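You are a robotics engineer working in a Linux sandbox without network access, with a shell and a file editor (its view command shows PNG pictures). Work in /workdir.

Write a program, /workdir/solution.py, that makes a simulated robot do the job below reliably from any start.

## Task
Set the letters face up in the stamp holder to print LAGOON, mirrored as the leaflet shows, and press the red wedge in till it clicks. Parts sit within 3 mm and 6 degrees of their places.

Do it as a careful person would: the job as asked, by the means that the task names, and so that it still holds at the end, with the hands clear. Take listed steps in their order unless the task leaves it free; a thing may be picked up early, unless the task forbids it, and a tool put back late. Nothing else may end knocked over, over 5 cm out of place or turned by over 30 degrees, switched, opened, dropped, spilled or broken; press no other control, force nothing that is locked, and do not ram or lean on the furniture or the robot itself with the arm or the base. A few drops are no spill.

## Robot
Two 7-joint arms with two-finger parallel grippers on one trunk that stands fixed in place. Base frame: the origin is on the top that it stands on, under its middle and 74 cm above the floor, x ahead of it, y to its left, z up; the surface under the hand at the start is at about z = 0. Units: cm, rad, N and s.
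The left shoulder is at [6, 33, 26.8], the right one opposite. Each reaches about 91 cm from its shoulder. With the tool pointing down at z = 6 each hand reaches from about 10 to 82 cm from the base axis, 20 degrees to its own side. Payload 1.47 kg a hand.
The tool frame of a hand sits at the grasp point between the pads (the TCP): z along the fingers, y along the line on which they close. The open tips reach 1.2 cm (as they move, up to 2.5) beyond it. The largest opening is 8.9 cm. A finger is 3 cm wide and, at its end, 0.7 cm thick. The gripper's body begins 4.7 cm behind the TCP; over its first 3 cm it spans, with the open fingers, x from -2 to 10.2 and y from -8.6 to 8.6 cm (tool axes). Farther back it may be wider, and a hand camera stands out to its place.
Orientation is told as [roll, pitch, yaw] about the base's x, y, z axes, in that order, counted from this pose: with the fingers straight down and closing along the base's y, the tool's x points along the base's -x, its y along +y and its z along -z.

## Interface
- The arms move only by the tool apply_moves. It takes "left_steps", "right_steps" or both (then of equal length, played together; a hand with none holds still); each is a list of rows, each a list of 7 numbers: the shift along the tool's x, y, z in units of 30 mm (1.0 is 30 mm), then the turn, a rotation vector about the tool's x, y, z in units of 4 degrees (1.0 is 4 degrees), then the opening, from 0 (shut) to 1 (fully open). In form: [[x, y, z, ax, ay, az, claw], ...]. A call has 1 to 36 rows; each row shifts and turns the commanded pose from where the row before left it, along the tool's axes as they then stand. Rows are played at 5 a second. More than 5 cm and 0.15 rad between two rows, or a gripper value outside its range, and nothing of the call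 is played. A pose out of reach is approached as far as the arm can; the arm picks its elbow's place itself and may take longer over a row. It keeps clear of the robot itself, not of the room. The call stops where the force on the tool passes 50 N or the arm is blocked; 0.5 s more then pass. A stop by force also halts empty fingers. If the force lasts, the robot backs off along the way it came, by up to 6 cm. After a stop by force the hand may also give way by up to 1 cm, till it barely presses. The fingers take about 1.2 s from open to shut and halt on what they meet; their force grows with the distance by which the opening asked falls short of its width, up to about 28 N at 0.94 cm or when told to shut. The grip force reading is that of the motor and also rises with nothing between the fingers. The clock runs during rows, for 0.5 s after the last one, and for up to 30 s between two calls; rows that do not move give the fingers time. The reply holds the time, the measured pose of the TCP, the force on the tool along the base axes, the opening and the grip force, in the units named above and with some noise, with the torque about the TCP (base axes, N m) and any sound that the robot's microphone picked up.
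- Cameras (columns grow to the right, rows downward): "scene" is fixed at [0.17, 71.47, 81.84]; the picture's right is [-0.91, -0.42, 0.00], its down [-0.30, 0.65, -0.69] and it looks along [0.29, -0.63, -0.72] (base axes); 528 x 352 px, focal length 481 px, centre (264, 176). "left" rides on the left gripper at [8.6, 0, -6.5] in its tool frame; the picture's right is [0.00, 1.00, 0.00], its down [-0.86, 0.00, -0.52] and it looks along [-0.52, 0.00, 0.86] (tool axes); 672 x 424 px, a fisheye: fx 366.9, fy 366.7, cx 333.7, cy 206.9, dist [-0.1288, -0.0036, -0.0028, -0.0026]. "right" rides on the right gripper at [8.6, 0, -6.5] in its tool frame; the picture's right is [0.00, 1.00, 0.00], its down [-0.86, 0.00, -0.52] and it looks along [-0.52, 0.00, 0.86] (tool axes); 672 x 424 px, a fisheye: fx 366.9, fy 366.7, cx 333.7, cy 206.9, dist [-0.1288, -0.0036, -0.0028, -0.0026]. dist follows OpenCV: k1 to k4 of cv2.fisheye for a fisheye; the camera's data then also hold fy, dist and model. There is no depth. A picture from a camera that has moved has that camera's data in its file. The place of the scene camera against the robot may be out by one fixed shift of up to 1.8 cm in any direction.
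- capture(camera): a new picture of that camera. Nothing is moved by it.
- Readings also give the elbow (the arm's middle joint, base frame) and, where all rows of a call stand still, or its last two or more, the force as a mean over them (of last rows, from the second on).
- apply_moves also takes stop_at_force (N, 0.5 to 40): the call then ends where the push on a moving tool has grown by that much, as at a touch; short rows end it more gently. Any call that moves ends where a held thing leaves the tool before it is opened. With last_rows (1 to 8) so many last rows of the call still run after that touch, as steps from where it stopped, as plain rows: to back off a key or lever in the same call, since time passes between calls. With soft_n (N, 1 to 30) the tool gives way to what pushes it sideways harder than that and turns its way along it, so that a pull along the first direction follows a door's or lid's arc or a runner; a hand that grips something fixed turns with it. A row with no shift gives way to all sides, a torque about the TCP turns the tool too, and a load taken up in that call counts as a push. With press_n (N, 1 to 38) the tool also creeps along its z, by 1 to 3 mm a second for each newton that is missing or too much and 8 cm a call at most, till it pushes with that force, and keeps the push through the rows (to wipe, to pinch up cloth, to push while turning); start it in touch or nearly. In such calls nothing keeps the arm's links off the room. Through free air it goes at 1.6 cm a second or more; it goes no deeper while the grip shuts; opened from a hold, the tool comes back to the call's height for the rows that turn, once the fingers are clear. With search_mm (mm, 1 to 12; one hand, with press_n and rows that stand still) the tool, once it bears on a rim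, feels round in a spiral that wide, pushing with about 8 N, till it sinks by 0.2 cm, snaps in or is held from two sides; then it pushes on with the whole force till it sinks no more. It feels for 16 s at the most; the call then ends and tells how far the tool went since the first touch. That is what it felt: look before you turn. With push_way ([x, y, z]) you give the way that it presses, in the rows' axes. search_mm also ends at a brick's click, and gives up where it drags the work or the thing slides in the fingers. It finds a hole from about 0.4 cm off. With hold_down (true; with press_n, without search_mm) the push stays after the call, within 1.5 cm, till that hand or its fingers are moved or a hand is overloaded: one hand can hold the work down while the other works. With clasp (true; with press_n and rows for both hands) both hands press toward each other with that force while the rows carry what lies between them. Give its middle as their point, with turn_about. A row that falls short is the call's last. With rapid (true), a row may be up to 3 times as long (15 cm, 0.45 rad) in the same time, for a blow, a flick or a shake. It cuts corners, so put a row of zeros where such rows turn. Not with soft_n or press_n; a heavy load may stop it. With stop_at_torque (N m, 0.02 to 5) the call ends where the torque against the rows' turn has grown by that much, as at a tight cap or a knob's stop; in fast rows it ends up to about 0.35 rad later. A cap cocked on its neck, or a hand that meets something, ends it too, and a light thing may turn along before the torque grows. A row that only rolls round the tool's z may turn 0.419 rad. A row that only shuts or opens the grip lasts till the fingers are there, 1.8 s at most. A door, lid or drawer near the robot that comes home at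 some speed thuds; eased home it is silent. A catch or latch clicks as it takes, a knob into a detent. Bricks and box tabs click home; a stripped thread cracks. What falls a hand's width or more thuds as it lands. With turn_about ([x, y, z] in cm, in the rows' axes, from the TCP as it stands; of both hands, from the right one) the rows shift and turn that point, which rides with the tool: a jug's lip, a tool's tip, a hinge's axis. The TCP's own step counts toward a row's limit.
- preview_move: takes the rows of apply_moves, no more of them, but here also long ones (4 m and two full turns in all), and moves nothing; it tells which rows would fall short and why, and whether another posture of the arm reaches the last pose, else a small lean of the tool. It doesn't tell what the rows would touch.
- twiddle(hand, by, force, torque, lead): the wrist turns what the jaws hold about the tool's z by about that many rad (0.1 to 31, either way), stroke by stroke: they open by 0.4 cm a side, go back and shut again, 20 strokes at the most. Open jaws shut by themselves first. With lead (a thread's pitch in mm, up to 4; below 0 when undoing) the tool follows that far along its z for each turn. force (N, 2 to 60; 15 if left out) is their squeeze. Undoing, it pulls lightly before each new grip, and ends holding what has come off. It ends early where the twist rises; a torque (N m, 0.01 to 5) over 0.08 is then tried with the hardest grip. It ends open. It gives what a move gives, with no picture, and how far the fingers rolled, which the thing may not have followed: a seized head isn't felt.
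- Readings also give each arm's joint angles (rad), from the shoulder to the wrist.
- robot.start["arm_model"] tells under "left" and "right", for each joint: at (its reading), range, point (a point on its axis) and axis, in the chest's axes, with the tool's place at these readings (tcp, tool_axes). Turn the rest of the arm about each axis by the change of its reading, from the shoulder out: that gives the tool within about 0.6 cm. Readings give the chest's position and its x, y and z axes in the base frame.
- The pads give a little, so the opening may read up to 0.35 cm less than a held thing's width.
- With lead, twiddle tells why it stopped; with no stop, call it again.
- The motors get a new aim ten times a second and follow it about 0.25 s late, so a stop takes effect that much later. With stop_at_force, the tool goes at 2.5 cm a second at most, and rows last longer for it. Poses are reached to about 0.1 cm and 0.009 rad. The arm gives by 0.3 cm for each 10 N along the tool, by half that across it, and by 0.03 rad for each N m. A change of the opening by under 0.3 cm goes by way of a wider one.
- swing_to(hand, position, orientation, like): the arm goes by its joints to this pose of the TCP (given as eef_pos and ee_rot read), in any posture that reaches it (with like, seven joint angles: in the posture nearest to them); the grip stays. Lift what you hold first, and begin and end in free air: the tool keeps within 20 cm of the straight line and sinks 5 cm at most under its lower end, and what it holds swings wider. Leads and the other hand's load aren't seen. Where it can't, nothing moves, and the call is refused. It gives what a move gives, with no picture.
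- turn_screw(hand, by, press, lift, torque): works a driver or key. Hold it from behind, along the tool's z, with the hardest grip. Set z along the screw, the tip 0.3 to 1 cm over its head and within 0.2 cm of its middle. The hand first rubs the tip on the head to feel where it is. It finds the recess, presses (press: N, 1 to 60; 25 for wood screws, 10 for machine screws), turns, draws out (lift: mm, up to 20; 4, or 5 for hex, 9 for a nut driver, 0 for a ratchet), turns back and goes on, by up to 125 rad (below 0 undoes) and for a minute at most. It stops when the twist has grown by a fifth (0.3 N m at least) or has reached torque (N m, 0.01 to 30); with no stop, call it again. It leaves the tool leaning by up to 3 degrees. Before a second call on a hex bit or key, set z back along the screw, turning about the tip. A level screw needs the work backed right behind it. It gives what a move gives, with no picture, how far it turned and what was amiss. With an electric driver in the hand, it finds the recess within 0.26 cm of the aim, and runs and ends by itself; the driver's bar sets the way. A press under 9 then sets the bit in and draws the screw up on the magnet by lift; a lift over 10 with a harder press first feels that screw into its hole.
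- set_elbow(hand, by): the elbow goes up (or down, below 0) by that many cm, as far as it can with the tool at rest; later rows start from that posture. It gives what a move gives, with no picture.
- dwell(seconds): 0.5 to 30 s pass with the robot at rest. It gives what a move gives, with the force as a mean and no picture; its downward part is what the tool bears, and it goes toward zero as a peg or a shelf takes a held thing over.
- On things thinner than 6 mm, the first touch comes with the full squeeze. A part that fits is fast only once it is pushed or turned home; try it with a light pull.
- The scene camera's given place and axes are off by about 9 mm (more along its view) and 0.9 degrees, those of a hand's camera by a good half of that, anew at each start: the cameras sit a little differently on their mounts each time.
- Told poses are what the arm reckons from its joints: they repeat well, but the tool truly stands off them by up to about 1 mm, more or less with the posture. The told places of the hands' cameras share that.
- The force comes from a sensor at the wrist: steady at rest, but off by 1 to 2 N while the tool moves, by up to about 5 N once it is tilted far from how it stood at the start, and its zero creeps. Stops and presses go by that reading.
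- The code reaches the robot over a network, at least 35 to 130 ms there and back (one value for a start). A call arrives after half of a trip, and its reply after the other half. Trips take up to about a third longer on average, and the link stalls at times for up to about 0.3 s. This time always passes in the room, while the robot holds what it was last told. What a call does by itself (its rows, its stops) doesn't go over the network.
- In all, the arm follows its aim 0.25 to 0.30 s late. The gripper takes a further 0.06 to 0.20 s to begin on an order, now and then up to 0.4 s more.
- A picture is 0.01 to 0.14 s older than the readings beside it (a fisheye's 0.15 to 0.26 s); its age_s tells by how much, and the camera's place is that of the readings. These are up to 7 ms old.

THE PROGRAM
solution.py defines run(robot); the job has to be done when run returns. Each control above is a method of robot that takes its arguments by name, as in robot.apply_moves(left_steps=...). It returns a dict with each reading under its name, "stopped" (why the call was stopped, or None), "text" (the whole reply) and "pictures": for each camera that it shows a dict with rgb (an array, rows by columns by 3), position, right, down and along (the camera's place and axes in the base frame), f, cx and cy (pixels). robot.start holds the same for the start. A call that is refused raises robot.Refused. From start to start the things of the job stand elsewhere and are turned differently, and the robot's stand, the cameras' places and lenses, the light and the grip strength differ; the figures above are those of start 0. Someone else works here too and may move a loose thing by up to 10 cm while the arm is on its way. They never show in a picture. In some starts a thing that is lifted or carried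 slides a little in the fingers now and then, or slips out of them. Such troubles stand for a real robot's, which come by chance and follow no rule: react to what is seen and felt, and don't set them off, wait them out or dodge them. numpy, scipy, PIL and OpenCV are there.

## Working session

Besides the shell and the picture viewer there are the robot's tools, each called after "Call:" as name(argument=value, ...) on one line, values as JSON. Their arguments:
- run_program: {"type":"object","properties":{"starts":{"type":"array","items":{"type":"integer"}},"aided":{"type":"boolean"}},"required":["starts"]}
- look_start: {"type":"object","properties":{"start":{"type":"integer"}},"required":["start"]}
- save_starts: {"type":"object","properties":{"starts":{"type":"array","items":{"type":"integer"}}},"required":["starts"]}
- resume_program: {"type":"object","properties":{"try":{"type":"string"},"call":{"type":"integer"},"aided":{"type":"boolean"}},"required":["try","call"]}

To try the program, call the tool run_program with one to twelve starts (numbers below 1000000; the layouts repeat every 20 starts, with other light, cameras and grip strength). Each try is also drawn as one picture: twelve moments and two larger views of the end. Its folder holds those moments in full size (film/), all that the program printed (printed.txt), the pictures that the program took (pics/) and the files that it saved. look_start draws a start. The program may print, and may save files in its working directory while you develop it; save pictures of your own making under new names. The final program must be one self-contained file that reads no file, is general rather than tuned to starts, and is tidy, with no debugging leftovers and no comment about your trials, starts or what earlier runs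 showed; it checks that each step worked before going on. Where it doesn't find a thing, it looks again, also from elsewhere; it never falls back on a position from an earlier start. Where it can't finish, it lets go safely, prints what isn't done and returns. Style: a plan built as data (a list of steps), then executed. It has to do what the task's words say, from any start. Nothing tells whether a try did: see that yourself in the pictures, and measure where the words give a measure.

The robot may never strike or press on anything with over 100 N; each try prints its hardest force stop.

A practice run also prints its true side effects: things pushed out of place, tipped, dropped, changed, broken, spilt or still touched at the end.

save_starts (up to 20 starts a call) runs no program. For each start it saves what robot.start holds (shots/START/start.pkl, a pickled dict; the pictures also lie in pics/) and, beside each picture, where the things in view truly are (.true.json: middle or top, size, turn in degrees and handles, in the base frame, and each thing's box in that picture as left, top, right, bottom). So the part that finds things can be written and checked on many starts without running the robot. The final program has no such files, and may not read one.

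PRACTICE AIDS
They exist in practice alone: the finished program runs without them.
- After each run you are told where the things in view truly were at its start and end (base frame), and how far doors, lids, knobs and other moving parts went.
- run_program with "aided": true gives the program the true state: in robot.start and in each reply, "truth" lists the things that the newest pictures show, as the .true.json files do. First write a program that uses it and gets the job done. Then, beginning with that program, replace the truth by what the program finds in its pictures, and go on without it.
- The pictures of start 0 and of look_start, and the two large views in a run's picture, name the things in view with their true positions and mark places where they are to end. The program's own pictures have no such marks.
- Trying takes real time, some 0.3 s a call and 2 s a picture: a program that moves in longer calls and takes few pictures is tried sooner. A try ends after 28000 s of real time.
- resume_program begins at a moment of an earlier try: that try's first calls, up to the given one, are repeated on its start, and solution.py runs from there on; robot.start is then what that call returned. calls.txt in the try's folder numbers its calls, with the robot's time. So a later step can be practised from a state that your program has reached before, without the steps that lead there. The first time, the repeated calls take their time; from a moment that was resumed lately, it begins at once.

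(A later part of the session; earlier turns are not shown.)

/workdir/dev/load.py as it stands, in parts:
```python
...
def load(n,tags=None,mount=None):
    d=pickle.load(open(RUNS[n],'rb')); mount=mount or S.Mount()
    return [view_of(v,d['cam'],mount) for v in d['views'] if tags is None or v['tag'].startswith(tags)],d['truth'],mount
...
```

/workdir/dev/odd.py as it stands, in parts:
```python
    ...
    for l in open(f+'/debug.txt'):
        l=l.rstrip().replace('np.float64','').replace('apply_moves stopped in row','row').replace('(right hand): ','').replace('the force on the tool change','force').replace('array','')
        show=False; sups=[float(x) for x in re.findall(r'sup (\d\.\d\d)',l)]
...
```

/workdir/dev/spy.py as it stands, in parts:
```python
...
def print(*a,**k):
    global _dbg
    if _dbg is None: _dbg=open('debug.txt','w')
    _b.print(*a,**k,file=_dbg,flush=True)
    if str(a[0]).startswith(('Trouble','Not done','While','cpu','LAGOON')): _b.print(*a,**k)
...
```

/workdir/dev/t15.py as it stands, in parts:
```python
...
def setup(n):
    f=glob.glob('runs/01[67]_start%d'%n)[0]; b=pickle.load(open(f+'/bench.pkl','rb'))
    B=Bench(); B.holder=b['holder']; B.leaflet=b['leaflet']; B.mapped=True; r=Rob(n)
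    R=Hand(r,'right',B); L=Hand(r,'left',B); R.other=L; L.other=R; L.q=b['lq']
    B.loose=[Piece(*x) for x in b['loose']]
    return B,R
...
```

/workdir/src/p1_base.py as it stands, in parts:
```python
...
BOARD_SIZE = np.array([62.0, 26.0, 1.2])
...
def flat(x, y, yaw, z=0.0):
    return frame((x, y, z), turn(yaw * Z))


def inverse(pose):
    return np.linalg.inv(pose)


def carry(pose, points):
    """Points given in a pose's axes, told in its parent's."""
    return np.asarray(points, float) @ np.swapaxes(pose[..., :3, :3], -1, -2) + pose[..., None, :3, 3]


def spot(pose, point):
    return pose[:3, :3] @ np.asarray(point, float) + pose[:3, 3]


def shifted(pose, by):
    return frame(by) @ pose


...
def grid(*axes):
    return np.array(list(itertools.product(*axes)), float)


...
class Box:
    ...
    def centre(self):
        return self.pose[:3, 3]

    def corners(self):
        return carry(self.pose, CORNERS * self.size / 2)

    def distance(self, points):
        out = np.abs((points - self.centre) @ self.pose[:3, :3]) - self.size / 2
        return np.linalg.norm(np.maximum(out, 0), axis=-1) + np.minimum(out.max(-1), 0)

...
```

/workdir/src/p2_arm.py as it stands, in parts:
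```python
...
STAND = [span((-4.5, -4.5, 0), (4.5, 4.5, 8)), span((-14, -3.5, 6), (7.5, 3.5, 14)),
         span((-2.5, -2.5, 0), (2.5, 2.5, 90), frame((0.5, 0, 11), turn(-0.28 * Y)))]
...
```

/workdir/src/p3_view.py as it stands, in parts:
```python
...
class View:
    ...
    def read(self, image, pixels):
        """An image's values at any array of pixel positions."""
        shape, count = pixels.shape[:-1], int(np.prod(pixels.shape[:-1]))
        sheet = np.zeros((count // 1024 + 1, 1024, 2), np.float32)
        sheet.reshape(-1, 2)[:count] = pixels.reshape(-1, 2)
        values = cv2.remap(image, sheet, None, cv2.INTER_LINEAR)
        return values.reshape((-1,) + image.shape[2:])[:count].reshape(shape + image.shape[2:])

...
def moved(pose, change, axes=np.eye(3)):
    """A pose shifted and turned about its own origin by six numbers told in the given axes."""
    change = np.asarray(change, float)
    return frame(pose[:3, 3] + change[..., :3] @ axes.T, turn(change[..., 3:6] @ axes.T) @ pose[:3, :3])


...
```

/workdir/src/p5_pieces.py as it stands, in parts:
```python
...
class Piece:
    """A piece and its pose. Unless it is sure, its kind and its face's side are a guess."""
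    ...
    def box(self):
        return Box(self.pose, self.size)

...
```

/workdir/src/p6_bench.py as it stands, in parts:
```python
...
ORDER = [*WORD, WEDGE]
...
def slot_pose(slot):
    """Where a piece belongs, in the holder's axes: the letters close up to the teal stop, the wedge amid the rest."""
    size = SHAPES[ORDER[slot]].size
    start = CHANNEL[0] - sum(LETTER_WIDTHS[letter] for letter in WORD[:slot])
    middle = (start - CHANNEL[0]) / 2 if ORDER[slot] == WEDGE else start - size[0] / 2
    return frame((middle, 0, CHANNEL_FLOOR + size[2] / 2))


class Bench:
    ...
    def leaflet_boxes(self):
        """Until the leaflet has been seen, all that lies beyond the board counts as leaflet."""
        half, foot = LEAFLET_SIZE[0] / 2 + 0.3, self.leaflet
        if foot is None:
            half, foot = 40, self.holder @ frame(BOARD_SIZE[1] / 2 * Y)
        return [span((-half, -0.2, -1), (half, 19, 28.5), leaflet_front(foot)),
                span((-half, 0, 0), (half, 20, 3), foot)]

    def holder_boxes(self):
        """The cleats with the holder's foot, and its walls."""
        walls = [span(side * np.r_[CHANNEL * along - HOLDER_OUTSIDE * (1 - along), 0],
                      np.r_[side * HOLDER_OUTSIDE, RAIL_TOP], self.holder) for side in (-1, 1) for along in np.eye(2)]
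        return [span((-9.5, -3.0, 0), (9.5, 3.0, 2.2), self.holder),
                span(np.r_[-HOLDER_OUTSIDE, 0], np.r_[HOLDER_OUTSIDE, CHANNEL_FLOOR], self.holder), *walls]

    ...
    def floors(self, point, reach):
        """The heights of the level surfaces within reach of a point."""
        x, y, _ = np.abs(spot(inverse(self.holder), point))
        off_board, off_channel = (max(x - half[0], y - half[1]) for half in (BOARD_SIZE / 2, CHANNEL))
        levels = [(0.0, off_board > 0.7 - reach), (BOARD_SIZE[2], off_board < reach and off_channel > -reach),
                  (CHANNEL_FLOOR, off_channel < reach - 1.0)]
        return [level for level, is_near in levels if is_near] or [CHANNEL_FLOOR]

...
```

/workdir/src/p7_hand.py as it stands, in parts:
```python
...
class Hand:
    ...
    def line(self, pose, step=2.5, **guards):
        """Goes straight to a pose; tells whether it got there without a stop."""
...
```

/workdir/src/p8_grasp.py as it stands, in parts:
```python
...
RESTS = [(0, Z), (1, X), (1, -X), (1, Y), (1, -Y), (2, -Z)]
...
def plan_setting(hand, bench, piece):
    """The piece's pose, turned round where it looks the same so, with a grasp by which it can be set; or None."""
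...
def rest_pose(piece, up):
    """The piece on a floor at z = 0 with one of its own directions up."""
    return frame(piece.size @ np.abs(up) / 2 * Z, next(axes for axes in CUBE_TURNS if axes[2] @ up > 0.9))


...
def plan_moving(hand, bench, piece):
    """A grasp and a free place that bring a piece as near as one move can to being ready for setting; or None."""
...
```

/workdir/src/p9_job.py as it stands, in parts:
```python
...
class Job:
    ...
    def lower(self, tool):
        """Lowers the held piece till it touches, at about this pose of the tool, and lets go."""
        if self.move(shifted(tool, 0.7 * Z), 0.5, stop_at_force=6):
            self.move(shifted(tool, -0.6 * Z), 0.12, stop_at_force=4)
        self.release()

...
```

Call:
run_program(starts=[37,21,22,23,31,32], aided=true)

```text
start 37: the program ran to its end; ended at 521 s after 350 calls; force stops 0; side effects: none; picture: runs/024_start37/film.png
truly, at the start (base frame, cm): letter l block middle [14.6, -12.5, 2.4], turned -165.0 degrees; letter a block middle [37.2, -5.7, 2.4], turned -134.0 degrees; letter g block middle [35.1, -34.6, 2.4], turned 81.0 degrees; letter o block middle [38.3, -12.3, 2.4], turned 10.0 degrees; letter o block middle [29.6, 13.7, 2.4], turned -144.0 degrees; letter n block middle [14.8, -6.5, 2.4], turned 131.0 degrees; red locking wedge middle [10.9, 5.7, 0.7], turned -1.0 degrees; letter stamp leaflet middle [51.9, -13.3, 13.3], turned -92.0 degrees; letter e block middle [29.3, 9.0, 2.4], turned -90.0 degrees; letter c block middle [23.8, -42.0, 2.4], turned -90.0 degrees; stamp holder middle [26.8, -17.0, 2.6], turned -90.0 degrees; letter m block middle [19.3, 0.5, 2.4], turned -90.0 degrees; stamp project board middle [26.8,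 -17.0, 1.0], turned -90.0 degrees
truly, at the end (base frame, cm): letter l block middle [26.8, -23.6, 4.4], turned -90.0 degrees; letter a block middle [26.8, -21.7, 4.4], turned -90.0 degrees; letter g block middle [26.8, -19.4, 4.4], turned -90.0 degrees; letter o block middle [26.8, -14.4, 4.4], turned -90.0 degrees; letter o block middle [26.8, -17.0, 4.4], turned 90.0 degrees; letter n block middle [26.8, -12.2, 4.4], turned -90.0 degrees; red locking wedge middle [26.8, -10.3, 4.3], turned -90.0 degrees; letter c block middle [23.8, -42.0, 2.4], turned -90.0 degrees; stamp holder middle [26.8, -17.0, 2.6], turned -90.0 degrees; stamp project board middle [26.8, -17.0, 1.0], turned -90.0 degrees; letter stamp leaflet middle [51.9, -13.3, 13.3], turned -92.0 degrees
Trouble at 'set the A (piece 2)': the A is no longer where it was
LAGOON is set and the wedge has clicked.
cpu 33 calls 350 time 521

start 21: the program ran to its end; ended at 682 s after 482 calls; force stops 0; side effects: none; picture: runs/024_start21/film.png
truly, at the start (base frame, cm): letter l block middle [42.3, -10.9, 2.4], turned 127.0 degrees; letter a block middle [21.2, -21.1, 2.4], turned -149.0 degrees; letter g block middle [43.7, 8.0, 2.4], turned 123.0 degrees; letter o block middle [42.1, -18.3, 2.4], turned 89.0 degrees; letter o block middle [15.6, 22.6, 1.4], turned 71.0 degrees; letter n block middle [16.2, -3.0, 1.2], turned 29.0 degrees; red locking wedge middle [35.1, -20.3, 2.3], turned -146.0 degrees; letter e block middle [34.3, 24.0, 2.4], turned -90.0 degrees; letter stamp leaflet middle [58.6, 4.7, 13.3], turned -90.0 degrees; letter m block middle [24.3, 15.5, 2.4], turned -90.0 degrees; stamp holder middle [31.8, -2.0, 2.6], turned -90.0 degrees; stamp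 project board middle [31.8, -2.0, 1.0], turned -90.0 degrees; letter c block middle [28.8, -27.0, 2.4], turned -90.0 degrees
truly, at the end (base frame, cm): letter l block middle [31.9, -8.6, 4.4], turned -90.0 degrees; letter a block middle [31.9, -6.7, 4.4], turned -90.0 degrees; letter g block middle [31.9, -4.4, 4.4], turned -90.0 degrees; letter o block middle [31.9, -2.0, 4.4], turned 90.0 degrees; letter o block middle [31.9, 0.6, 4.4], turned 89.0 degrees; letter n block middle [31.8, 2.9, 4.4], turned -90.0 degrees; red locking wedge middle [31.9, 4.7, 4.3], turned -90.0 degrees; letter c block middle [28.8, -27.0, 2.4], turned -90.0 degrees
Trouble at 'set the A (piece 2)': the fingers did not close on the A
LAGOON is set and the wedge has clicked.
cpu 66 calls 466 time 682

start 22: the program ran to its end; ended at 451 s after 329 calls; force stops 0; side effects: none; picture: runs/024_start22/film.png
truly, at the start (base frame, cm): letter l block middle [37.7, -7.4, 2.4], turned -112.0 degrees; letter a block middle [38.1, -21.3, 2.4], turned -169.0 degrees; letter g block middle [19.4, -3.8, 2.4], turned 108.0 degrees; letter o block middle [38.3, -28.2, 2.4], turned -44.0 degrees; letter o block middle [44.5, -15.6, 2.4], turned 84.0 degrees; letter n block middle [38.5, -15.2, 2.4], turned -174.0 degrees; red locking wedge middle [23.5, -24.4, 2.3], turned 70.0 degrees; letter stamp leaflet middle [57.8, -17.0, 13.3], turned -90.0 degrees; letter e block middle [34.3, 9.0, 2.4], turned -90.0 degrees; letter c block middle [28.8, -42.0, 2.4], turned -90.0 degrees; stamp holder middle [31.8, -17.0, 2.6], turned -90.0 degrees; letter m block middle [24.3, 0.5, 2.4], turned -90.0 degrees; stamp project board middle [31.8, -17.0, 1.0], turned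 -90.0 degrees
truly, at the end (base frame, cm): letter l block middle [31.8, -23.6, 4.4], turned -90.0 degrees; letter a block middle [31.8, -21.7, 4.4], turned -90.0 degrees; letter g block middle [31.8, -19.4, 4.4], turned -90.0 degrees; letter o block middle [31.8, -17.0, 4.4], turned -90.0 degrees; letter o block middle [31.8, -14.4, 4.4], turned 90.0 degrees; letter n block middle [31.8, -12.1, 4.4], turned 90.0 degrees; red locking wedge middle [31.8, -10.3, 4.3], turned 89.0 degrees; letter c block middle [28.8, -42.0, 2.4], turned -90.0 degrees; stamp holder middle [31.8, -17.0, 2.6], turned -90.0 degrees; stamp project board middle [31.8, -17.0, 1.0], turned -90.0 degrees; letter stamp leaflet middle [57.8, -17.0, 13.3], turned -90.0 degrees
Trouble at 'set the L (piece 1)': the L is no longer where it was
LAGOON is set and the wedge has clicked.
cpu 31 calls 329 time 451

start 23: the program ran to its end; ended at 567 s after 394 calls; force stops 0; side effects: none; picture: runs/024_start23/film.png
truly, at the start (base frame, cm): letter l block middle [28.0, -8.8, 2.4], turned 175.0 degrees; letter a block middle [20.9, -15.2, 2.4], turned -1.0 degrees; letter g block middle [19.1, 0.6, 2.4], turned -82.0 degrees; letter o block middle [42.7, -23.3, 2.4], turned 154.0 degrees; letter o block middle [46.8, -15.1, 1.6], turned -90.0 degrees; letter n block middle [19.8, -26.4, 2.4], turned 130.0 degrees; red locking wedge middle [43.6, 6.2, 2.3], turned -161.0 degrees; letter e block middle [34.3, 4.0, 2.4], turned -90.0 degrees; letter stamp leaflet middle [57.8, -22.0, 13.3], turned -90.0 degrees; stamp holder middle [31.8, -22.0, 2.6], turned -90.0 degrees; stamp project board middle [31.8, -22.0, 1.0], turned -90.0 degrees; letter m block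 middle [24.3, -4.5, 2.4], turned -90.0 degrees; letter c block middle [28.8, -47.0, 2.4], turned -90.0 degrees
truly, at the end (base frame, cm): letter l block middle [31.9, -28.6, 4.4], turned -90.0 degrees; letter a block middle [31.8, -26.7, 4.4], turned -90.0 degrees; letter g block middle [31.9, -24.4, 4.4], turned -90.0 degrees; letter o block middle [31.9, -22.0, 4.4], turned 90.0 degrees; letter o block middle [31.9, -19.4, 4.4], turned 90.0 degrees; letter n block middle [31.9, -17.2, 4.4], turned -90.0 degrees; red locking wedge middle [31.9, -15.3, 4.3], turned 89.0 degrees; letter c block middle [28.8, -47.0, 2.4], turned -90.0 degrees; stamp holder middle [31.9, -22.0, 2.6], turned -90.0 degrees; stamp project board middle [31.8, -22.0, 1.0], turned -90.0 degrees; letter stamp leaflet middle [57.8, -22.0, 13.3], turned -90.0 degrees
Trouble at 'set the O (piece 4)': the O is no longer where it was
LAGOON is set and the wedge has clicked.
cpu 43 calls 394 time 567

start 31: the program ran to its end; ended at 458 s after 322 calls; force stops 0; side effects: none; picture: runs/024_start31/film.png
truly, at the start (base frame, cm): letter l block middle [21.4, 4.1, 2.4], turned -3.0 degrees; letter a block middle [16.1, -4.7, 1.2], turned 51.0 degrees; letter g block middle [39.6, 6.0, 2.4], turned 169.0 degrees; letter o block middle [38.0, -56.9, 1.3], turned 124.0 degrees; letter o block middle [19.0, -23.1, 2.4], turned -171.0 degrees; letter n block middle [33.0, -56.9, 1.0], turned 78.0 degrees; red locking wedge middle [20.2, -17.2, 2.3], turned 49.0 degrees; letter e block middle [34.3, 4.0, 2.4], turned -90.0 degrees; letter stamp leaflet middle [57.0, -18.9, 13.3], turned -92.0 degrees; letter c block middle [28.8, -47.0, 2.4], turned -90.0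 degrees; letter m block middle [24.3, -4.5, 2.4], turned -90.0 degrees; stamp holder middle [31.8, -22.0, 2.6], turned -90.0 degrees; stamp project board middle [31.8, -22.0, 1.0], turned -90.0 degrees
truly, at the end (base frame, cm): letter l block middle [31.8, -28.7, 4.4], turned -90.0 degrees; letter a block middle [31.8, -26.7, 4.4], turned -90.0 degrees; letter g block middle [31.8, -24.5, 4.4], turned -90.0 degrees; letter o block middle [31.9, -19.4, 4.4], turned 90.0 degrees; letter o block middle [31.9, -22.0, 4.4], turned -90.0 degrees; letter n block middle [31.9, -17.2, 4.4], turned 90.0 degrees; red locking wedge middle [31.9, -15.3, 4.3], turned 90.0 degrees; letter c block middle [28.8, -47.0, 2.4], turned -90.0 degrees; stamp holder middle [31.9, -22.1, 2.6], turned -90.0 degrees; stamp project board middle [31.8, -22.0, 1.0], turned -90.0 degrees; letter stamp leaflet middle [57.0, -18.9, 13.3], turned -92.0 degrees
LAGOON is set and the wedge has clicked.
cpu 29 calls 322 time 458

start 32: the program ran to its end; ended at 477 s after 338 calls; force stops 0; side effects: none; picture: runs/024_start32/film.png
truly, at the start (base frame, cm): letter l block middle [19.8, 0.8, 2.4], turned 160.0 degrees; letter a block middle [41.1, -12.3, 2.4], turned -87.0 degrees; letter g block middle [38.4, -4.7, 2.4], turned -68.0 degrees; letter o block middle [44.6, -24.8, 2.4], turned -11.0 degrees; letter o block middle [31.0, -0.2, 2.4], turned 174.0 degrees; letter n block middle [44.4, -19.2, 2.4], turned -157.0 degrees; red locking wedge middle [41.8, -32.8, 2.3], turned -135.0 degrees; letter c block middle [28.8, -42.0, 2.4], turned -90.0 degrees; letter stamp leaflet middle [57.6, -15.9, 13.3], turned -90.0 degrees; stamp holder middle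 [31.8, -17.0, 2.6], turned -90.0 degrees; letter e block middle [34.3, 9.0, 2.4], turned -90.0 degrees; stamp project board middle [31.8, -17.0, 1.0], turned -90.0 degrees; letter m block middle [24.3, 0.5, 2.4], turned -90.0 degrees
truly, at the end (base frame, cm): letter l block middle [31.9, -23.6, 4.4], turned -90.0 degrees; letter a block middle [31.8, -21.7, 4.4], turned -90.0 degrees; letter g block middle [31.8, -19.4, 4.4], turned -90.0 degrees; letter o block middle [31.8, -14.4, 4.4], turned -90.0 degrees; letter o block middle [31.8, -17.0, 4.4], turned 90.0 degrees; letter n block middle [31.9, -12.2, 4.4], turned 91.0 degrees; red locking wedge middle [31.8, -10.3, 4.3], turned 89.0 degrees; letter c block middle [28.8, -42.0, 2.4], turned -90.0 degrees; stamp holder middle [31.8, -17.1, 2.6], turned -90.0 degrees; stamp project board middle [31.8, -17.0, 1.0], turned -90.0 degrees; letter stamp leaflet middle [57.6, -15.9, 13.3], turned -90.0 degrees
Trouble at 'set the A (piece 2)': the fingers did not close on the A
Trouble at 'set the N (piece 6)': the N slipped out of the fingers
LAGOON is set and the wedge has clicked.
cpu 34 calls 338 time 476
```

```bash
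cd /workdir && cat > dev/jumps.py <<'E'
# true moves of pieces that rest before and after and were not held in between; with the nearest TCP approach
import sys,pickle,re,numpy as np
for f in sys.argv[1:]:
    d=pickle.load(open(f+'/log.pkl','rb')); pos={}; out=[]; track=[]
    for c in d['calls']:
        r=c[4]
        if c[3] or not r: continue
        if c[1]!='capture': track.append((c[0],np.array(r['right_eef_pos']),r['right_finger_gap'],r['right_gripper_force'])); continue
        T=[t for t in r.get('truth',[]) if 'block' in t['name'] or 'wedge' in t['name'] or 'holder' in t['name'] or 'leaflet' in t['name']]
        for t in T:
            nm=t['name']; p=np.array(t['centre'])
            if ' o ' in nm:
                ks=[k for k in pos if k[0]==nm]
                near=[k for k in ks if np.linalg.norm(pos[k][0]-p)<0.35]
                if near: k=near[0]
                elif len(ks)<2: k=(nm,len(ks))
                else:
                    others=[np.array(u['centre']) for u in T if u['name']==nm and u is not t]
                    free=[k for k in ks if not any(np.linalg.norm(pos[k][0]-o)<0.35 for o in others)] or ks
                    k=min(free,key=lambda k:(-pos[k][0][2]>-5,np.linalg.norm(pos[k][0]-p)))
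            else: k=(nm,0)
            if k in pos and np.linalg.norm(pos[k][0]-p)>0.35:
                seg=[x for x in track if pos[k][1]<x[0]<=c[0]]
                held=any(x[3]>10 and x[2]>0.8 for x in seg) or pos[k][0][2]>5
                if not held: out.append('%s %d-%d %s->%s near %.1f'%(nm[7:9].strip() if 'block' in nm else nm[-7:],pos[k][1],c[0],pos[k][0],p,min([np.linalg.norm(x[1]-pos[k][0]) for x in seg] or [99])))
            pos[k]=(p,c[0])
    L=open(f+'/debug.txt').read().splitlines(); n=0; tr=[]
    for l in L:
        m=re.search(r'\[(\d+)\]',l)
        if m: n=int(m.group(1))
        if l.startswith('Trouble'): tr.append('%d %s'%(n,l.split(': ',1)[1]))
    print('==',f[5:],tr,out)
E
python3 dev/jumps.py runs/024_start*; python3 dev/odd.py runs/024_start* | grep -v "Trouble\|snap\|cpu" | cut -c1-140
```

```text
== 024_start21 ['154 the fingers did not close on the A'] ['a 154-163 [ 21.2 -21.1   2.4]->[ 23.4 -28.    2.4] near 2.4']
== 024_start22 ['57 the L is no longer where it was'] ['l 57-61 [37.7 -7.4  2.4]->[41.6 -0.9  2.4] near 7.5']
== 024_start23 ['142 the O is no longer where it was'] ['o 55-59 [ 42.7 -23.3   2.4]->[ 41.3 -13.8   2.4] near 9.2']
== 024_start31 [] []
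== 024_start32 ['87 the fingers did not close on the A', '237 the N slipped out of the fingers'] ['a 87-97 [ 41.1 -12.3   2.4]->[ 38.6 -20.1   2.4] near 2.4']
== 024_start37 ['79 the A is no longer where it was'] ['a 79-83 [37.2 -5.7  2.4]->[33.4 -1.4  2.4] near 7.2']
== runs/024_start21
   [68] enter None at [ 1.66 25.91  1.9 ] sup 0.19
   [107] enter None at [48.49  8.38  1.9 ] sup 0.23
   [127] enter None at [48.27  2.63  1.9 ] sup 0.17
   [178] REFUSED swing_to it found no way there; nothing moved [20.97 29.22 19.03] [ 1.29  0.35  0.    1.87  0.54  0.53 -0.96]
   [178] REFUSED swing_to it found no way there; nothing moved [20.97 29.22 19.03] [ 1.29  0.35  0.    1.87  0.54  0.53 -0.96]
   [178] REFUSED swing_to it found no way there; nothing moved [20.97 29.22 19.03] [ 1.29  0.35  0.    1.87  0.54  0.53 -0.96]
   [178] REFUSED swing_to it found no way there; nothing moved [22.16 29.73 19.03] [ 1.22  0.42  0.    1.72  0.61  0.74 -1.27]
   [179] REFUSED swing_to it found no way there; nothing moved [22.16 29.73 19.03] [ 1.22  0.42  0.    1.72  0.61  0.74 -1.27]
   [179] REFUSED swing_to it found no way there; nothing moved [22.16 29.73 19.03] [ 1.22  0.42  0.    1.72  0.61  0.74 -1.27]
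   [179] REFUSED swing_to it found no way there; nothing moved [21.45 27.4  20.45] [ 1.28  0.38  0.    1.69  0.18  0.86 -0.65]
   [179] REFUSED swing_to it found no way there; nothing moved [21.45 27.4  20.45] [ 1.28  0.38  0.    1.69  0.18  0.86 -0.65]
   [179] REFUSED swing_to it found no way there; nothing moved [21.45 27.4  20.45] [ 1.28  0.38  0.    1.69  0.18  0.86 -0.65]
   [179] REFUSED swing_to it found no way there; nothing moved [23.17 30.53 19.03] [ 1.17  0.54  0.    1.52  0.6   0.96 -1.51]
   [179] REFUSED swing_to it found no way there; nothing moved [23.17 30.53 19.03] [ 1.17  0.54  0.    1.52  0.6   0.96 -1.51]
   [179] REFUSED swing_to it found no way there; nothing moved [23.17 30.53 19.03] [ 1.17  0.54  0.    1.52  0.6   0.96 -1.51]
   [179] REFUSED swing_to it found no way there; nothing moved [19.68 27.08 27.45] [ 1.33  0.28  0.    1.63  0.08  0.98 -0.28]
   [179] REFUSED swing_to it found no way there; nothing moved [19.68 27.08 27.45] [ 1.33  0.28  0.    1.63  0.08  0.98 -0.28]
   [179] REFUSED swing_to it found no way there; nothing moved [19.68 27.08 27.45] [ 1.33  0.28  0.    1.63  0.08  0.98 -0.28]
   [243] enter None at [48.21 14.63  1.9 ] sup 0.26
   [257] held A shift [-0.02  0.02 -0.05] turn [ 0.01 -0.59 -0.02] sup 0.55 first 0.51 true a blo [29.8, -15.9, 7.4] tilt0 yaw150.0 [ 29.9  
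   [331] REFUSED swing_to it found no way there; nothing moved [15.34 21.77 13.89] [1.4  0.37 0.   1.82 0.   0.95 0.16]
== runs/024_start22
== runs/024_start23
== runs/024_start31
   [213] held O shift [-0.25  0.01  0.14] turn [-0.    0.17  0.01] sup 0.85 first 0.85 true o blo [37.9, -43.9, 7.5] tilt0 yaw-60.0 [ 37.88 
== runs/024_start32
   [237] t333 swing_to stopped the held thing left the tool; the comm [] pos [34.9, -11.1, 16.96] F [0.1, -0.5, 0.5] gap 0.0
== runs/024_start37
   [133] enter None at [-3.27 29.71  1.9 ] sup 0.81
   [296] held wedge shift [-0.28 -0.    0.15] turn [-0.01  0.21  0.01] sup 1.00 first 0.97 true king  [26.7, -1.0, 7.3] tilt0 yaw90.0 [26.74
```

```bash
cd /workdir && cat > dev/t33.py <<'E'
# Monte Carlo: a piece is moved or dropped somewhere; is there a chain of plans?
from t15 import *
import collections
mode=sys.argv[1]; rng=np.random.default_rng(int(sys.argv[2])); N=int(sys.argv[3])
def gap(pc,boxes):
    pts=carry(pc.pose,grid(*[np.linspace(-.5,.5,5)]*3)*pc.size); return min(b.distance(pts).min() for b in boxes)
def chain(B,R,pc):
    for k in range(5):
        if plan_setting(R,B,pc): return k
        m=plan_moving(R,B,pc)
        if m is None: return None
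        new=Piece(pc.kind,m[1]); B.loose[B.loose.index(pc)]=new; pc=new
C=collections.Counter(); fails=[]
for it in range(N):
    n=int(rng.integers(20)); B,R=setup(n); slot=int(rng.integers(7))
    for p in B.loose: p.sure=True
    try:
        for s in range(slot):
            B.loose.remove(next(p for p in B.loose if p.kind==ORDER[s])); B.line.append(Piece(ORDER[s],B.holder@slot_pose(s)))
        pc=next(p for p in B.loose if p.kind==ORDER[slot])
    except StopIteration: continue
    old=pc.pose; others=[*B.holder_boxes(),*B.leaflet_boxes(),*STAND,*(p.box for p in B.line+B.loose if p is not pc)]
    board=Box(shifted(B.holder,0.6*Z),BOARD_SIZE)
    for _ in range(300):
        if mode=='move':
            a=rng.uniform(0,6.3); d=rng.uniform(5,10)
            pc.pose=moved(old,[d*np.cos(a),d*np.sin(a),0,0,0,rng.uniform(-.4,.4)]); need=0.6
        else:
            t=rng.uniform(0.2,1); p=old[:3,3]*(1-t)+t*(B.holder@slot_pose(slot))[:3,3]+rng.normal(0,4,3)
            up=RESTS[rng.integers(6)][1]; fl=B.floors(p,0)[0]
            pc.pose=flat(p[0],p[1],rng.uniform(0,6.3),fl)@rest_pose(pc,up); need=0.0
        low=pc.box.corners()[:,2].min(); onb=board.distance(pc.centre*[1,1,0]+0.6*Z)<-0.3
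        ok=(low>1 and onb) or (low<0.4 and gap(pc,[board])>0) or low>3
        if ok and gap(pc,others)>need-1e-6: break
    else: continue
    pose=pc.pose; g=gap(pc,B.holder_boxes()); tips=pc.tips_to_go
    near=sorted((round(gap(pc,[p.box]),1),p.kind) for p in B.loose+B.line if p is not pc)[0]
    info=(n,slot,pc.kind,spot(inverse(B.holder),pc.centre).round(1).tolist(),'base',pc.centre[:2].round(0).tolist(),'tips',tips,'holder %.1f leaf %.1f board %.1f'%(g,gap(pc,B.leaflet_boxes()),gap(pc,[board])),near)
    t0=time.time(); k=chain(B,R,pc); C[k]+=1
    if k is None: print(*info,'t%.0f'%(time.time()-t0),flush=True); fails.append((n,slot,pose))
print(mode,C); pickle.dump(fails,open(f'/workdir/dev/fails_{mode}.pkl','wb'))
E
(timeout 560 python3 dev/t33.py move 1 300 > /tmp/o1 2>&1 &); timeout 560 python3 dev/t33.py drop 2 220 | sed 's/np.float64//'; sleep 5; cat /tmp/o1| sed 's/np.float64//'
```

```text
drop Counter({2: 109, 1: 83, 0: 27, 3: 1})
1 5 N [2.7, -25.1, 1.2] base [7.0, -4.0] tips 0 holder 20.4 leaf 40.3 board 10.4 ((22.0), 'A') t1
7 6 wedge [-2.2, 14.5, 0.7] base [51.0, -10.0] tips 1 holder 10.0 leaf 1.1 board 0.0 ((11.7), 'O') t1
0 2 G [-23.0, -24.8, 1.2] base [2.0, 21.0] tips 1 holder 23.8 leaf 39.2 board 10.4 ((14.7), 'M') t1
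0 2 G [-21.6, -22.3, 1.2] base [5.0, 20.0] tips 1 holder 20.9 leaf 36.6 board 7.8 ((11.9), 'M') t1
0 2 G [-27.7, -21.9, 1.2] base [5.0, 26.0] tips 1 holder 24.5 leaf 36.3 board 7.3 ((13.9), 'M') t1
move Counter({0: 214, 1: 58, 2: 20, None: 5})
```

```bash
cd /workdir && python3 - <<'E'
import pickle,glob,re,numpy as np
for f in sorted(glob.glob('runs/0[12][0-9]_start*/debug.txt')):
    L=open(f).read().splitlines()
    for i,l in enumerate(L):
        m=re.search(r'the (\w+) slipped',l)
        if m and l.startswith('Trouble'):
            prev=re.search(r'\[(\d+)\].*pos (\[.*?\])',L[i-1]); 
            if not prev: print(f,L[i-1]); continue
            n=int(prev.group(1)); d=pickle.load(open(f.replace('debug.txt','log.pkl'),'rb'))
            if 'calls' not in d: continue
            H=pickle.loads(d['views'][-1]['state'])['holder']; key='wedge' if m.group(1)=='wedge' else ' '+m.group(1).lower()+' '
            seen={(tuple(np.round((np.linalg.inv(H)@np.r_[t['centre'],1])[:3],1).tolist()),t['tilt']) for c in d['calls'] if n<c[0]<n+30 and c[1]=='capture' for t in c[4].get('truth',[]) if key in t['name']}
            print(f[5:-10],m.group(1),'from',np.round((np.linalg.inv(H)@np.r_[eval(prev.group(2)),1])[:3],1),'->',seen)
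E
```

```text
019_start10 N from [ 7.9  8.  10.3] -> {((15.6, 10.1, 2.4), 0)}
runs/020_start1/debug.txt    [235] t341 picked True gap 2.82 w 2.8 hold 0.0
020_start2 A from [ 3.9  1.2 10.6] -> {((4.3, 5.8, 2.4), 0)}
020_start2 G from [-2.4 -2.  10.5] -> {((-9.3, -9.3, 2.4), 0)}
022_start11 O from [ 4.4  6.6 20.1] -> {((0.0, 0.0, 4.4), 0), ((7.8, 7.9, 2.4), 0)}
022_start11 wedge from [-7.6 -0.  15.6] -> {((-5.7, -10.4, 2.3), 0)}
022_start12 N from [-7.5 -2.3 19.6] -> {((-1.3, 7.0, 2.4), 0)}
023_start16 O from [ 3.3  3.3 19.2] -> {((13.0, 9.6, 2.4), 0), ((-0.1, 0.1, 4.4), 0)}
024_start32 N from [-5.9  3.  17. ] -> {((1.0, 11.9, 2.4), 0)}
```

Call:
run_program(starts=[20,24,25,27,29,38,39,34], aided=true)

```text
start 20: the program ran to its end; ended at 525 s after 392 calls; force stops 0; side effects: none; picture: runs/025_start20/film.png
truly, at the start (base frame, cm): letter l block middle [38.5, -9.0, 2.4], turned -79.0 degrees; letter a block middle [34.9, -1.6, 2.4], turned -3.0 degrees; letter g block middle [10.4, 21.2, 1.2], turned -146.0 degrees; letter o block middle [37.9, -23.9, 2.4], turned 36.0 degrees; letter o block middle [27.7, 18.3, 2.4], turned 110.0 degrees; letter n block middle [32.1, -31.8, 2.4], turned 125.0 degrees; red locking wedge middle [36.0, 13.6, 2.3], turned -136.0 degrees; letter stamp leaflet middle [52.0, -0.2, 13.3], turned -92.0 degrees; letter e block middle [29.3, 24.0, 2.4], turned -90.0 degrees; stamp holder middle [26.8, -2.0, 2.6], turned -90.0 degrees; stamp project board middle [26.8, -2.0, 1.0], turned -90.0 degrees; letter m block middle [19.3, 15.5, 2.4], turned -90.0 degrees; letter c block middle [23.8, -27.0, 2.4], turned -90.0 degrees
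truly, at the end (base frame, cm): letter l block middle [26.9, -8.6, 4.4], turned -90.0 degrees; letter a block middle [26.8, -6.7, 4.4], turned -90.0 degrees; letter g block middle [26.8, -4.4, 4.4], turned -90.0 degrees; letter o block middle [26.8, -2.0, 4.4], turned -90.0 degrees; letter o block middle [26.8, 0.6, 4.4], turned -91.0 degrees; letter n block middle [26.8, 2.9, 4.4], turned 89.0 degrees; red locking wedge middle [26.8, 4.7, 4.3], turned 89.0 degrees; letter c block middle [23.8, -27.0, 2.4], turned -90.0 degrees
Trouble at 'set the L (piece 1)': the L slipped out of the fingers
LAGOON is set and the wedge has clicked.
cpu 40 calls 378 time 525

start 24: the program ran to its end; ended at 412 s after 322 calls; force stops 0; side effects: none; picture: runs/025_start24/film.png
truly, at the start (base frame, cm): letter l block middle [30.8, 15.7, 2.4], turned -80.0 degrees; letter a block middle [20.2, 4.2, 2.4], turned -80.0 degrees; letter g block middle [24.5, 21.3, 2.4], turned 104.0 degrees; letter o block middle [41.6, -30.6, 1.2], turned 89.0 degrees; letter o block middle [33.5, -0.3, 2.4], turned -48.0 degrees; letter n block middle [18.6, -8.9, 2.4], turned -173.0 degrees; red locking wedge middle [15.5, 4.9, 2.3], turned 25.0 degrees; letter stamp leaflet middle [51.8, -6.7, 13.3], turned -88.0 degrees; letter e block middle [29.3, 19.0, 2.4], turned -90.0 degrees; stamp holder middle [26.8, -7.0, 2.6], turned -90.0 degrees; stamp project board middle [26.8, -7.0, 1.0], turned -90.0 degrees; letter m block middle [19.3, 10.5, 2.4], turned -90.0 degrees; letter c block middle [23.8, -32.0, 2.4], turned -90.0 degrees
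truly, at the end (base frame, cm): letter l block middle [26.9, -13.6, 4.4], turned -90.0 degrees; letter a block middle [26.8, -11.7, 4.4], turned -90.0 degrees; letter g block middle [26.9, -9.4, 4.4], turned -90.0 degrees; letter o block middle [26.9, -4.4, 4.4], turned -90.0 degrees; letter o block middle [26.9, -7.0, 4.4], turned 90.0 degrees; letter n block middle [26.9, -2.2, 4.4], turned 90.0 degrees; red locking wedge middle [26.9, -0.3, 4.3], turned -90.0 degrees; letter c block middle [23.8, -32.0, 2.4], turned -90.0 degrees
Trouble at 'set the wedge (piece 7)': the wedge slipped out of the fingers
LAGOON is set and the wedge has clicked.
cpu 25 calls 301 time 412

start 25: the program ran to its end; ended at 484 s after 332 calls; force stops 0; side effects: none; picture: runs/025_start25/film.png
truly, at the start (base frame, cm): letter l block middle [20.8, 16.8, 0.9], turned -96.0 degrees; letter a block middle [51.7, -39.3, 1.2], turned -102.0 degrees; letter g block middle [24.6, -17.9, 2.4], turned -178.0 degrees; letter o block middle [37.1, -28.8, 2.4], turned 50.0 degrees; letter o block middle [46.3, -9.5, 2.4], turned 85.0 degrees; letter n block middle [47.4, -31.4, 2.4], turned -44.0 degrees; red locking wedge middle [46.9, -0.5, 2.3], turned -2.0 degrees; letter c block middle [33.8, -37.0, 2.4], turned -90.0 degrees; stamp holder middle [36.8, -12.0, 2.6], turned -90.0 degrees; stamp project board middle [36.8, -12.0, 1.0], turned -90.0 degrees; letter e block middle [39.3, 14.0, 2.4], turned -90.0 degrees; letter stamp leaflet middle [62.6, -13.3, 13.3], turned -88.0 degrees; letter m block middle [29.3, 5.5, 2.4], turned -90.0 degrees
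truly, at the end (base frame, cm): letter l block middle [36.9, -18.6, 4.4], turned -90.0 degrees; letter a block middle [36.8, -16.7, 4.4], turned -90.0 degrees; letter g block middle [36.9, -14.4, 4.4], turned -90.0 degrees; letter o block middle [36.8, -9.4, 4.4], turned 90.0 degrees; letter o block middle [36.9, -11.9, 4.4], turned -90.0 degrees; letter n block middle [36.9, -7.1, 4.4], turned -90.0 degrees; red locking wedge middle [36.9, -5.3, 4.3], turned -90.0 degrees; letter c block middle [33.8, -37.0, 2.4], turned -90.0 degrees; stamp holder middle [36.8, -12.0, 2.6], turned -90.0 degrees; stamp project board middle [36.8, -12.0, 1.0], turned -90.0 degrees
Trouble at 'set the L (piece 1)': stopped (left hand): the arm was blocked (arm near the other arm); the commanded pose is now the measured one
While laying a piece down: there is no free way for the arm
LAGOON is set and the wedge has clicked.
cpu 30 calls 329 time 484

start 27: the program ran to its end; ended at 741 s after 481 calls; force stops 0; side effects: none; picture: runs/025_start27/film.png
truly, at the start (base frame, cm): letter l block middle [33.6, 0.4, 2.4], turned -54.0 degrees; letter a block middle [29.4, -31.9, 2.4], turned -120.0 degrees; letter g block middle [37.1, 22.3, 1.4], turned -22.0 degrees; letter o block middle [48.2, -22.7, 2.4], turned -175.0 degrees; letter o block middle [45.3, 13.2, 2.4], turned -121.0 degrees; letter n block middle [29.6, -26.1, 2.4], turned -49.0 degrees; red locking wedge middle [52.3, -16.7, 0.7], turned 175.0 degrees; letter e block middle [39.3, 14.0, 2.4], turned -90.0 degrees; letter m block middle [29.3, 5.5, 2.4], turned -90.0 degrees; stamp holder middle [36.8, -12.0, 2.6], turned -90.0 degrees; stamp project board middle [36.8, -12.0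, 1.0], turned -90.0 degrees; letter stamp leaflet middle [63.5, -8.8, 13.3], turned -90.0 degrees; letter c block middle [33.8, -37.0, 2.4], turned -90.0 degrees
truly, at the end (base frame, cm): letter l block middle [36.8, -18.6, 4.4], turned -90.0 degrees; letter a block middle [36.8, -16.7, 4.4], turned -90.0 degrees; letter g block middle [36.8, -14.4, 4.4], turned -90.0 degrees; letter o block middle [36.8, -9.4, 4.4], turned 90.0 degrees; letter o block middle [36.8, -12.0, 4.4], turned 90.0 degrees; letter n block middle [36.9, -7.2, 4.4], turned 90.0 degrees; red locking wedge middle [36.8, -5.3, 4.3], turned 90.0 degrees; letter c block middle [33.8, -37.0, 2.4], turned -90.0 degrees; stamp holder middle [36.8, -12.0, 2.6], turned -90.0 degrees; stamp project board middle [36.8, -12.0, 1.0], turned -90.0 degrees
Trouble at 'find the pieces': not in sight: G
LAGOON is set and the wedge has clicked.
cpu 83 calls 481 time 740

start 29: the program ran to its end; ended at 942 s after 653 calls; force stops 0; side effects: none; picture: runs/025_start29/film.png
truly, at the start (base frame, cm): letter l block middle [22.4, 25.9, 1.2], turned -10.0 degrees; letter a block middle [25.3, -27.5, 2.4], turned 46.0 degrees; letter g block middle [19.1, 0.4, 2.4], turned 125.0 degrees; letter o block middle [34.5, -40.7, 1.4], turned -167.0 degrees; letter o block middle [30.5, 27.3, 1.4], turned 166.0 degrees; letter n block middle [38.2, -22.3, 2.4], turned 161.0 degrees; red locking wedge middle [10.7, -21.7, 1.4], turned -97.0 degrees; letter stamp leaflet middle [52.1, -7.4, 13.3], turned -88.0 degrees; letter e block middle [29.3, 19.0, 2.4], turned -90.0 degrees; stamp holder middle [26.8, -7.0, 2.6], turned -90.0 degrees; stamp project board middle [26.8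, -7.0, 1.0], turned -90.0 degrees; letter m block middle [19.3, 10.5, 2.4], turned -90.0 degrees; letter c block middle [23.8, -32.0, 2.4], turned -90.0 degrees
truly, at the end (base frame, cm): letter l block middle [26.8, -13.6, 4.4], turned -90.0 degrees; letter a block middle [26.9, -11.7, 4.4], turned -90.0 degrees; letter g block middle [26.9, -9.4, 4.4], turned -90.0 degrees; letter o block middle [26.8, -4.4, 4.4], turned 90.0 degrees; letter o block middle [26.8, -7.0, 4.4], turned -90.0 degrees; letter n block middle [26.8, -2.1, 4.4], turned 91.0 degrees; red locking wedge middle [26.8, -0.3, 4.3], turned -90.0 degrees; letter c block middle [23.8, -32.0, 2.4], turned -90.0 degrees
Trouble at 'set the L (piece 1)': the L slipped out of the fingers
Trouble at 'set the A (piece 2)': the A slipped out of the fingers
LAGOON is set and the wedge has clicked.
cpu 94 calls 632 time 942

start 38: the program ran to its end; ended at 529 s after 355 calls; force stops 0; side effects: none; picture: runs/025_start38/film.png
truly, at the start (base frame, cm): letter l block middle [21.9, 7.6, 1.2], turned -152.0 degrees; letter a block middle [26.9, -0.5, 2.4], turned 150.0 degrees; letter g block middle [40.0, 25.1, 2.0], turned 35.0 degrees; letter o block middle [39.1, -23.5, 2.4], turned -9.0 degrees; letter o block middle [42.4, 7.4, 2.4], turned -22.0 degrees; letter n block middle [21.4, -14.2, 1.0], turned 65.0 degrees; red locking wedge middle [47.0, -14.7, 2.3], turned -21.0 degrees; stamp holder middle [36.8, -7.0, 2.6], turned -90.0 degrees; stamp project board middle [36.8, -7.0, 1.0], turned -90.0 degrees; letter stamp leaflet middle [62.8, -7.0, 13.3], turned -90.0 degrees; letter e block middle [39.3, 19.0, 2.4], turned -90.0 degrees; letter c block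 middle [33.8, -32.0, 2.4], turned -90.0 degrees; letter m block middle [29.3, 10.5, 2.4], turned -90.0 degrees
truly, at the end (base frame, cm): letter l block middle [36.8, -13.6, 4.4], turned -90.0 degrees; letter a block middle [36.8, -11.7, 4.4], turned -90.0 degrees; letter g block middle [36.7, -9.4, 4.4], turned -90.0 degrees; letter o block middle [36.8, -7.0, 4.4], turned 90.0 degrees; letter o block middle [36.8, -4.4, 4.4], turned -90.0 degrees; letter n block middle [36.8, -2.1, 4.4], turned 90.0 degrees; red locking wedge middle [36.8, -0.3, 4.3], turned -90.0 degrees; letter c block middle [33.8, -32.0, 2.4], turned -90.0 degrees
LAGOON is set and the wedge has clicked.
cpu 33 calls 354 time 529

start 39: the program ran to its end; ended at 472 s after 320 calls; force stops 0; side effects: none; picture: runs/025_start39/film.png
truly, at the start (base frame, cm): letter l block middle [41.1, 3.6, 2.4], turned -132.0 degrees; letter a block middle [23.7, -19.8, 2.4], turned -36.0 degrees; letter g block middle [44.0, -28.8, 2.4], turned 44.0 degrees; letter o block middle [46.6, -12.6, 1.4], turned -102.0 degrees; letter o block middle [44.4, 8.5, 2.4], turned 162.0 degrees; letter n block middle [26.1, -32.4, 2.4], turned -66.0 degrees; red locking wedge middle [33.5, -44.6, 1.1], turned 89.0 degrees; letter stamp leaflet middle [57.8, -12.0, 13.3], turned -90.0 degrees; stamp holder middle [31.8, -12.0, 2.6], turned -90.0 degrees; letter e block middle [34.3, 14.0, 2.4], turned -90.0 degrees; stamp project board middle [31.8, -12.0, 1.0], turned -90.0 degrees; letter c block middle [28.8, -37.0, 2.4], turned -90.0 degrees; letter m block middle [24.3, 5.5, 2.4], turned -90.0 degrees
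truly, at the end (base frame, cm): letter l block middle [31.8, -18.6, 4.4], turned -90.0 degrees; letter a block middle [31.9, -16.7, 4.4], turned -90.0 degrees; letter g block middle [31.9, -14.4, 4.4], turned -90.0 degrees; letter o block middle [31.9, -9.4, 4.4], turned 90.0 degrees; letter o block middle [31.9, -12.0, 4.4], turned 90.0 degrees; letter n block middle [31.9, -7.2, 4.4], turned -90.0 degrees; red locking wedge middle [31.9, -5.3, 4.3], turned -91.0 degrees; letter c block middle [28.8, -37.0, 2.4], turned -90.0 degrees; stamp holder middle [31.8, -12.0, 2.6], turned -90.0 degrees; stamp project board middle [31.8, -12.0, 1.0], turned -90.0 degrees
LAGOON is set and the wedge has clicked.
cpu 32 calls 320 time 472

start 34: the program ran to its end; ended at 702 s after 494 calls; force stops 0; side effects: none; picture: runs/025_start34/film.png
truly, at the start (base frame, cm): letter l block middle [16.4, -5.8, 2.4], turned 105.0 degrees; letter a block middle [41.5, -40.1, 1.1], turned 17.0 degrees; letter g block middle [31.2, 5.8, 2.4], turned 45.0 degrees; letter o block middle [31.0, -18.8, 2.4], turned -99.0 degrees; letter o block middle [32.6, -7.4, 2.4], turned -143.0 degrees; letter n block middle [38.9, 1.5, 2.4], turned 177.0 degrees; red locking wedge middle [20.6, -1.5, 2.3], turned -59.0 degrees; letter stamp leaflet middle [52.3, -6.6, 13.3], turned -91.0 degrees; letter c block middle [23.8, -32.0, 2.4], turned -90.0 degrees; stamp holder middle [26.8, -7.0, 2.6], turned -90.0 degrees; letter e block middle [29.3, 19.0, 2.4], turned -90.0 degrees; stamp project board middle [26.8, -7.0, 1.0], turned -90.0 degrees; letter m block middle [19.3, 10.5, 2.4], turned -90.0 degrees
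truly, at the end (base frame, cm): letter l block middle [26.8, -13.6, 4.4], turned -90.0 degrees; letter a block middle [26.8, -11.7, 4.4], turned -90.0 degrees; letter g block middle [26.9, -9.4, 4.4], turned -90.0 degrees; letter o block middle [26.8, -4.4, 4.4], turned -90.0 degrees; letter o block middle [26.8, -7.0, 4.4], turned 90.0 degrees; letter n block middle [26.8, -2.2, 4.4], turned 90.0 degrees; red locking wedge middle [26.8, -0.3, 4.3], turned 89.0 degrees; letter c block middle [23.8, -32.0, 2.4], turned -90.0 degrees
Trouble at 'set the L (piece 1)': the L slipped out of the fingers
Trouble at 'set the N (piece 6)': the N slipped out of the fingers
LAGOON is set and the wedge has clicked.
cpu 82 calls 473 time 702
```

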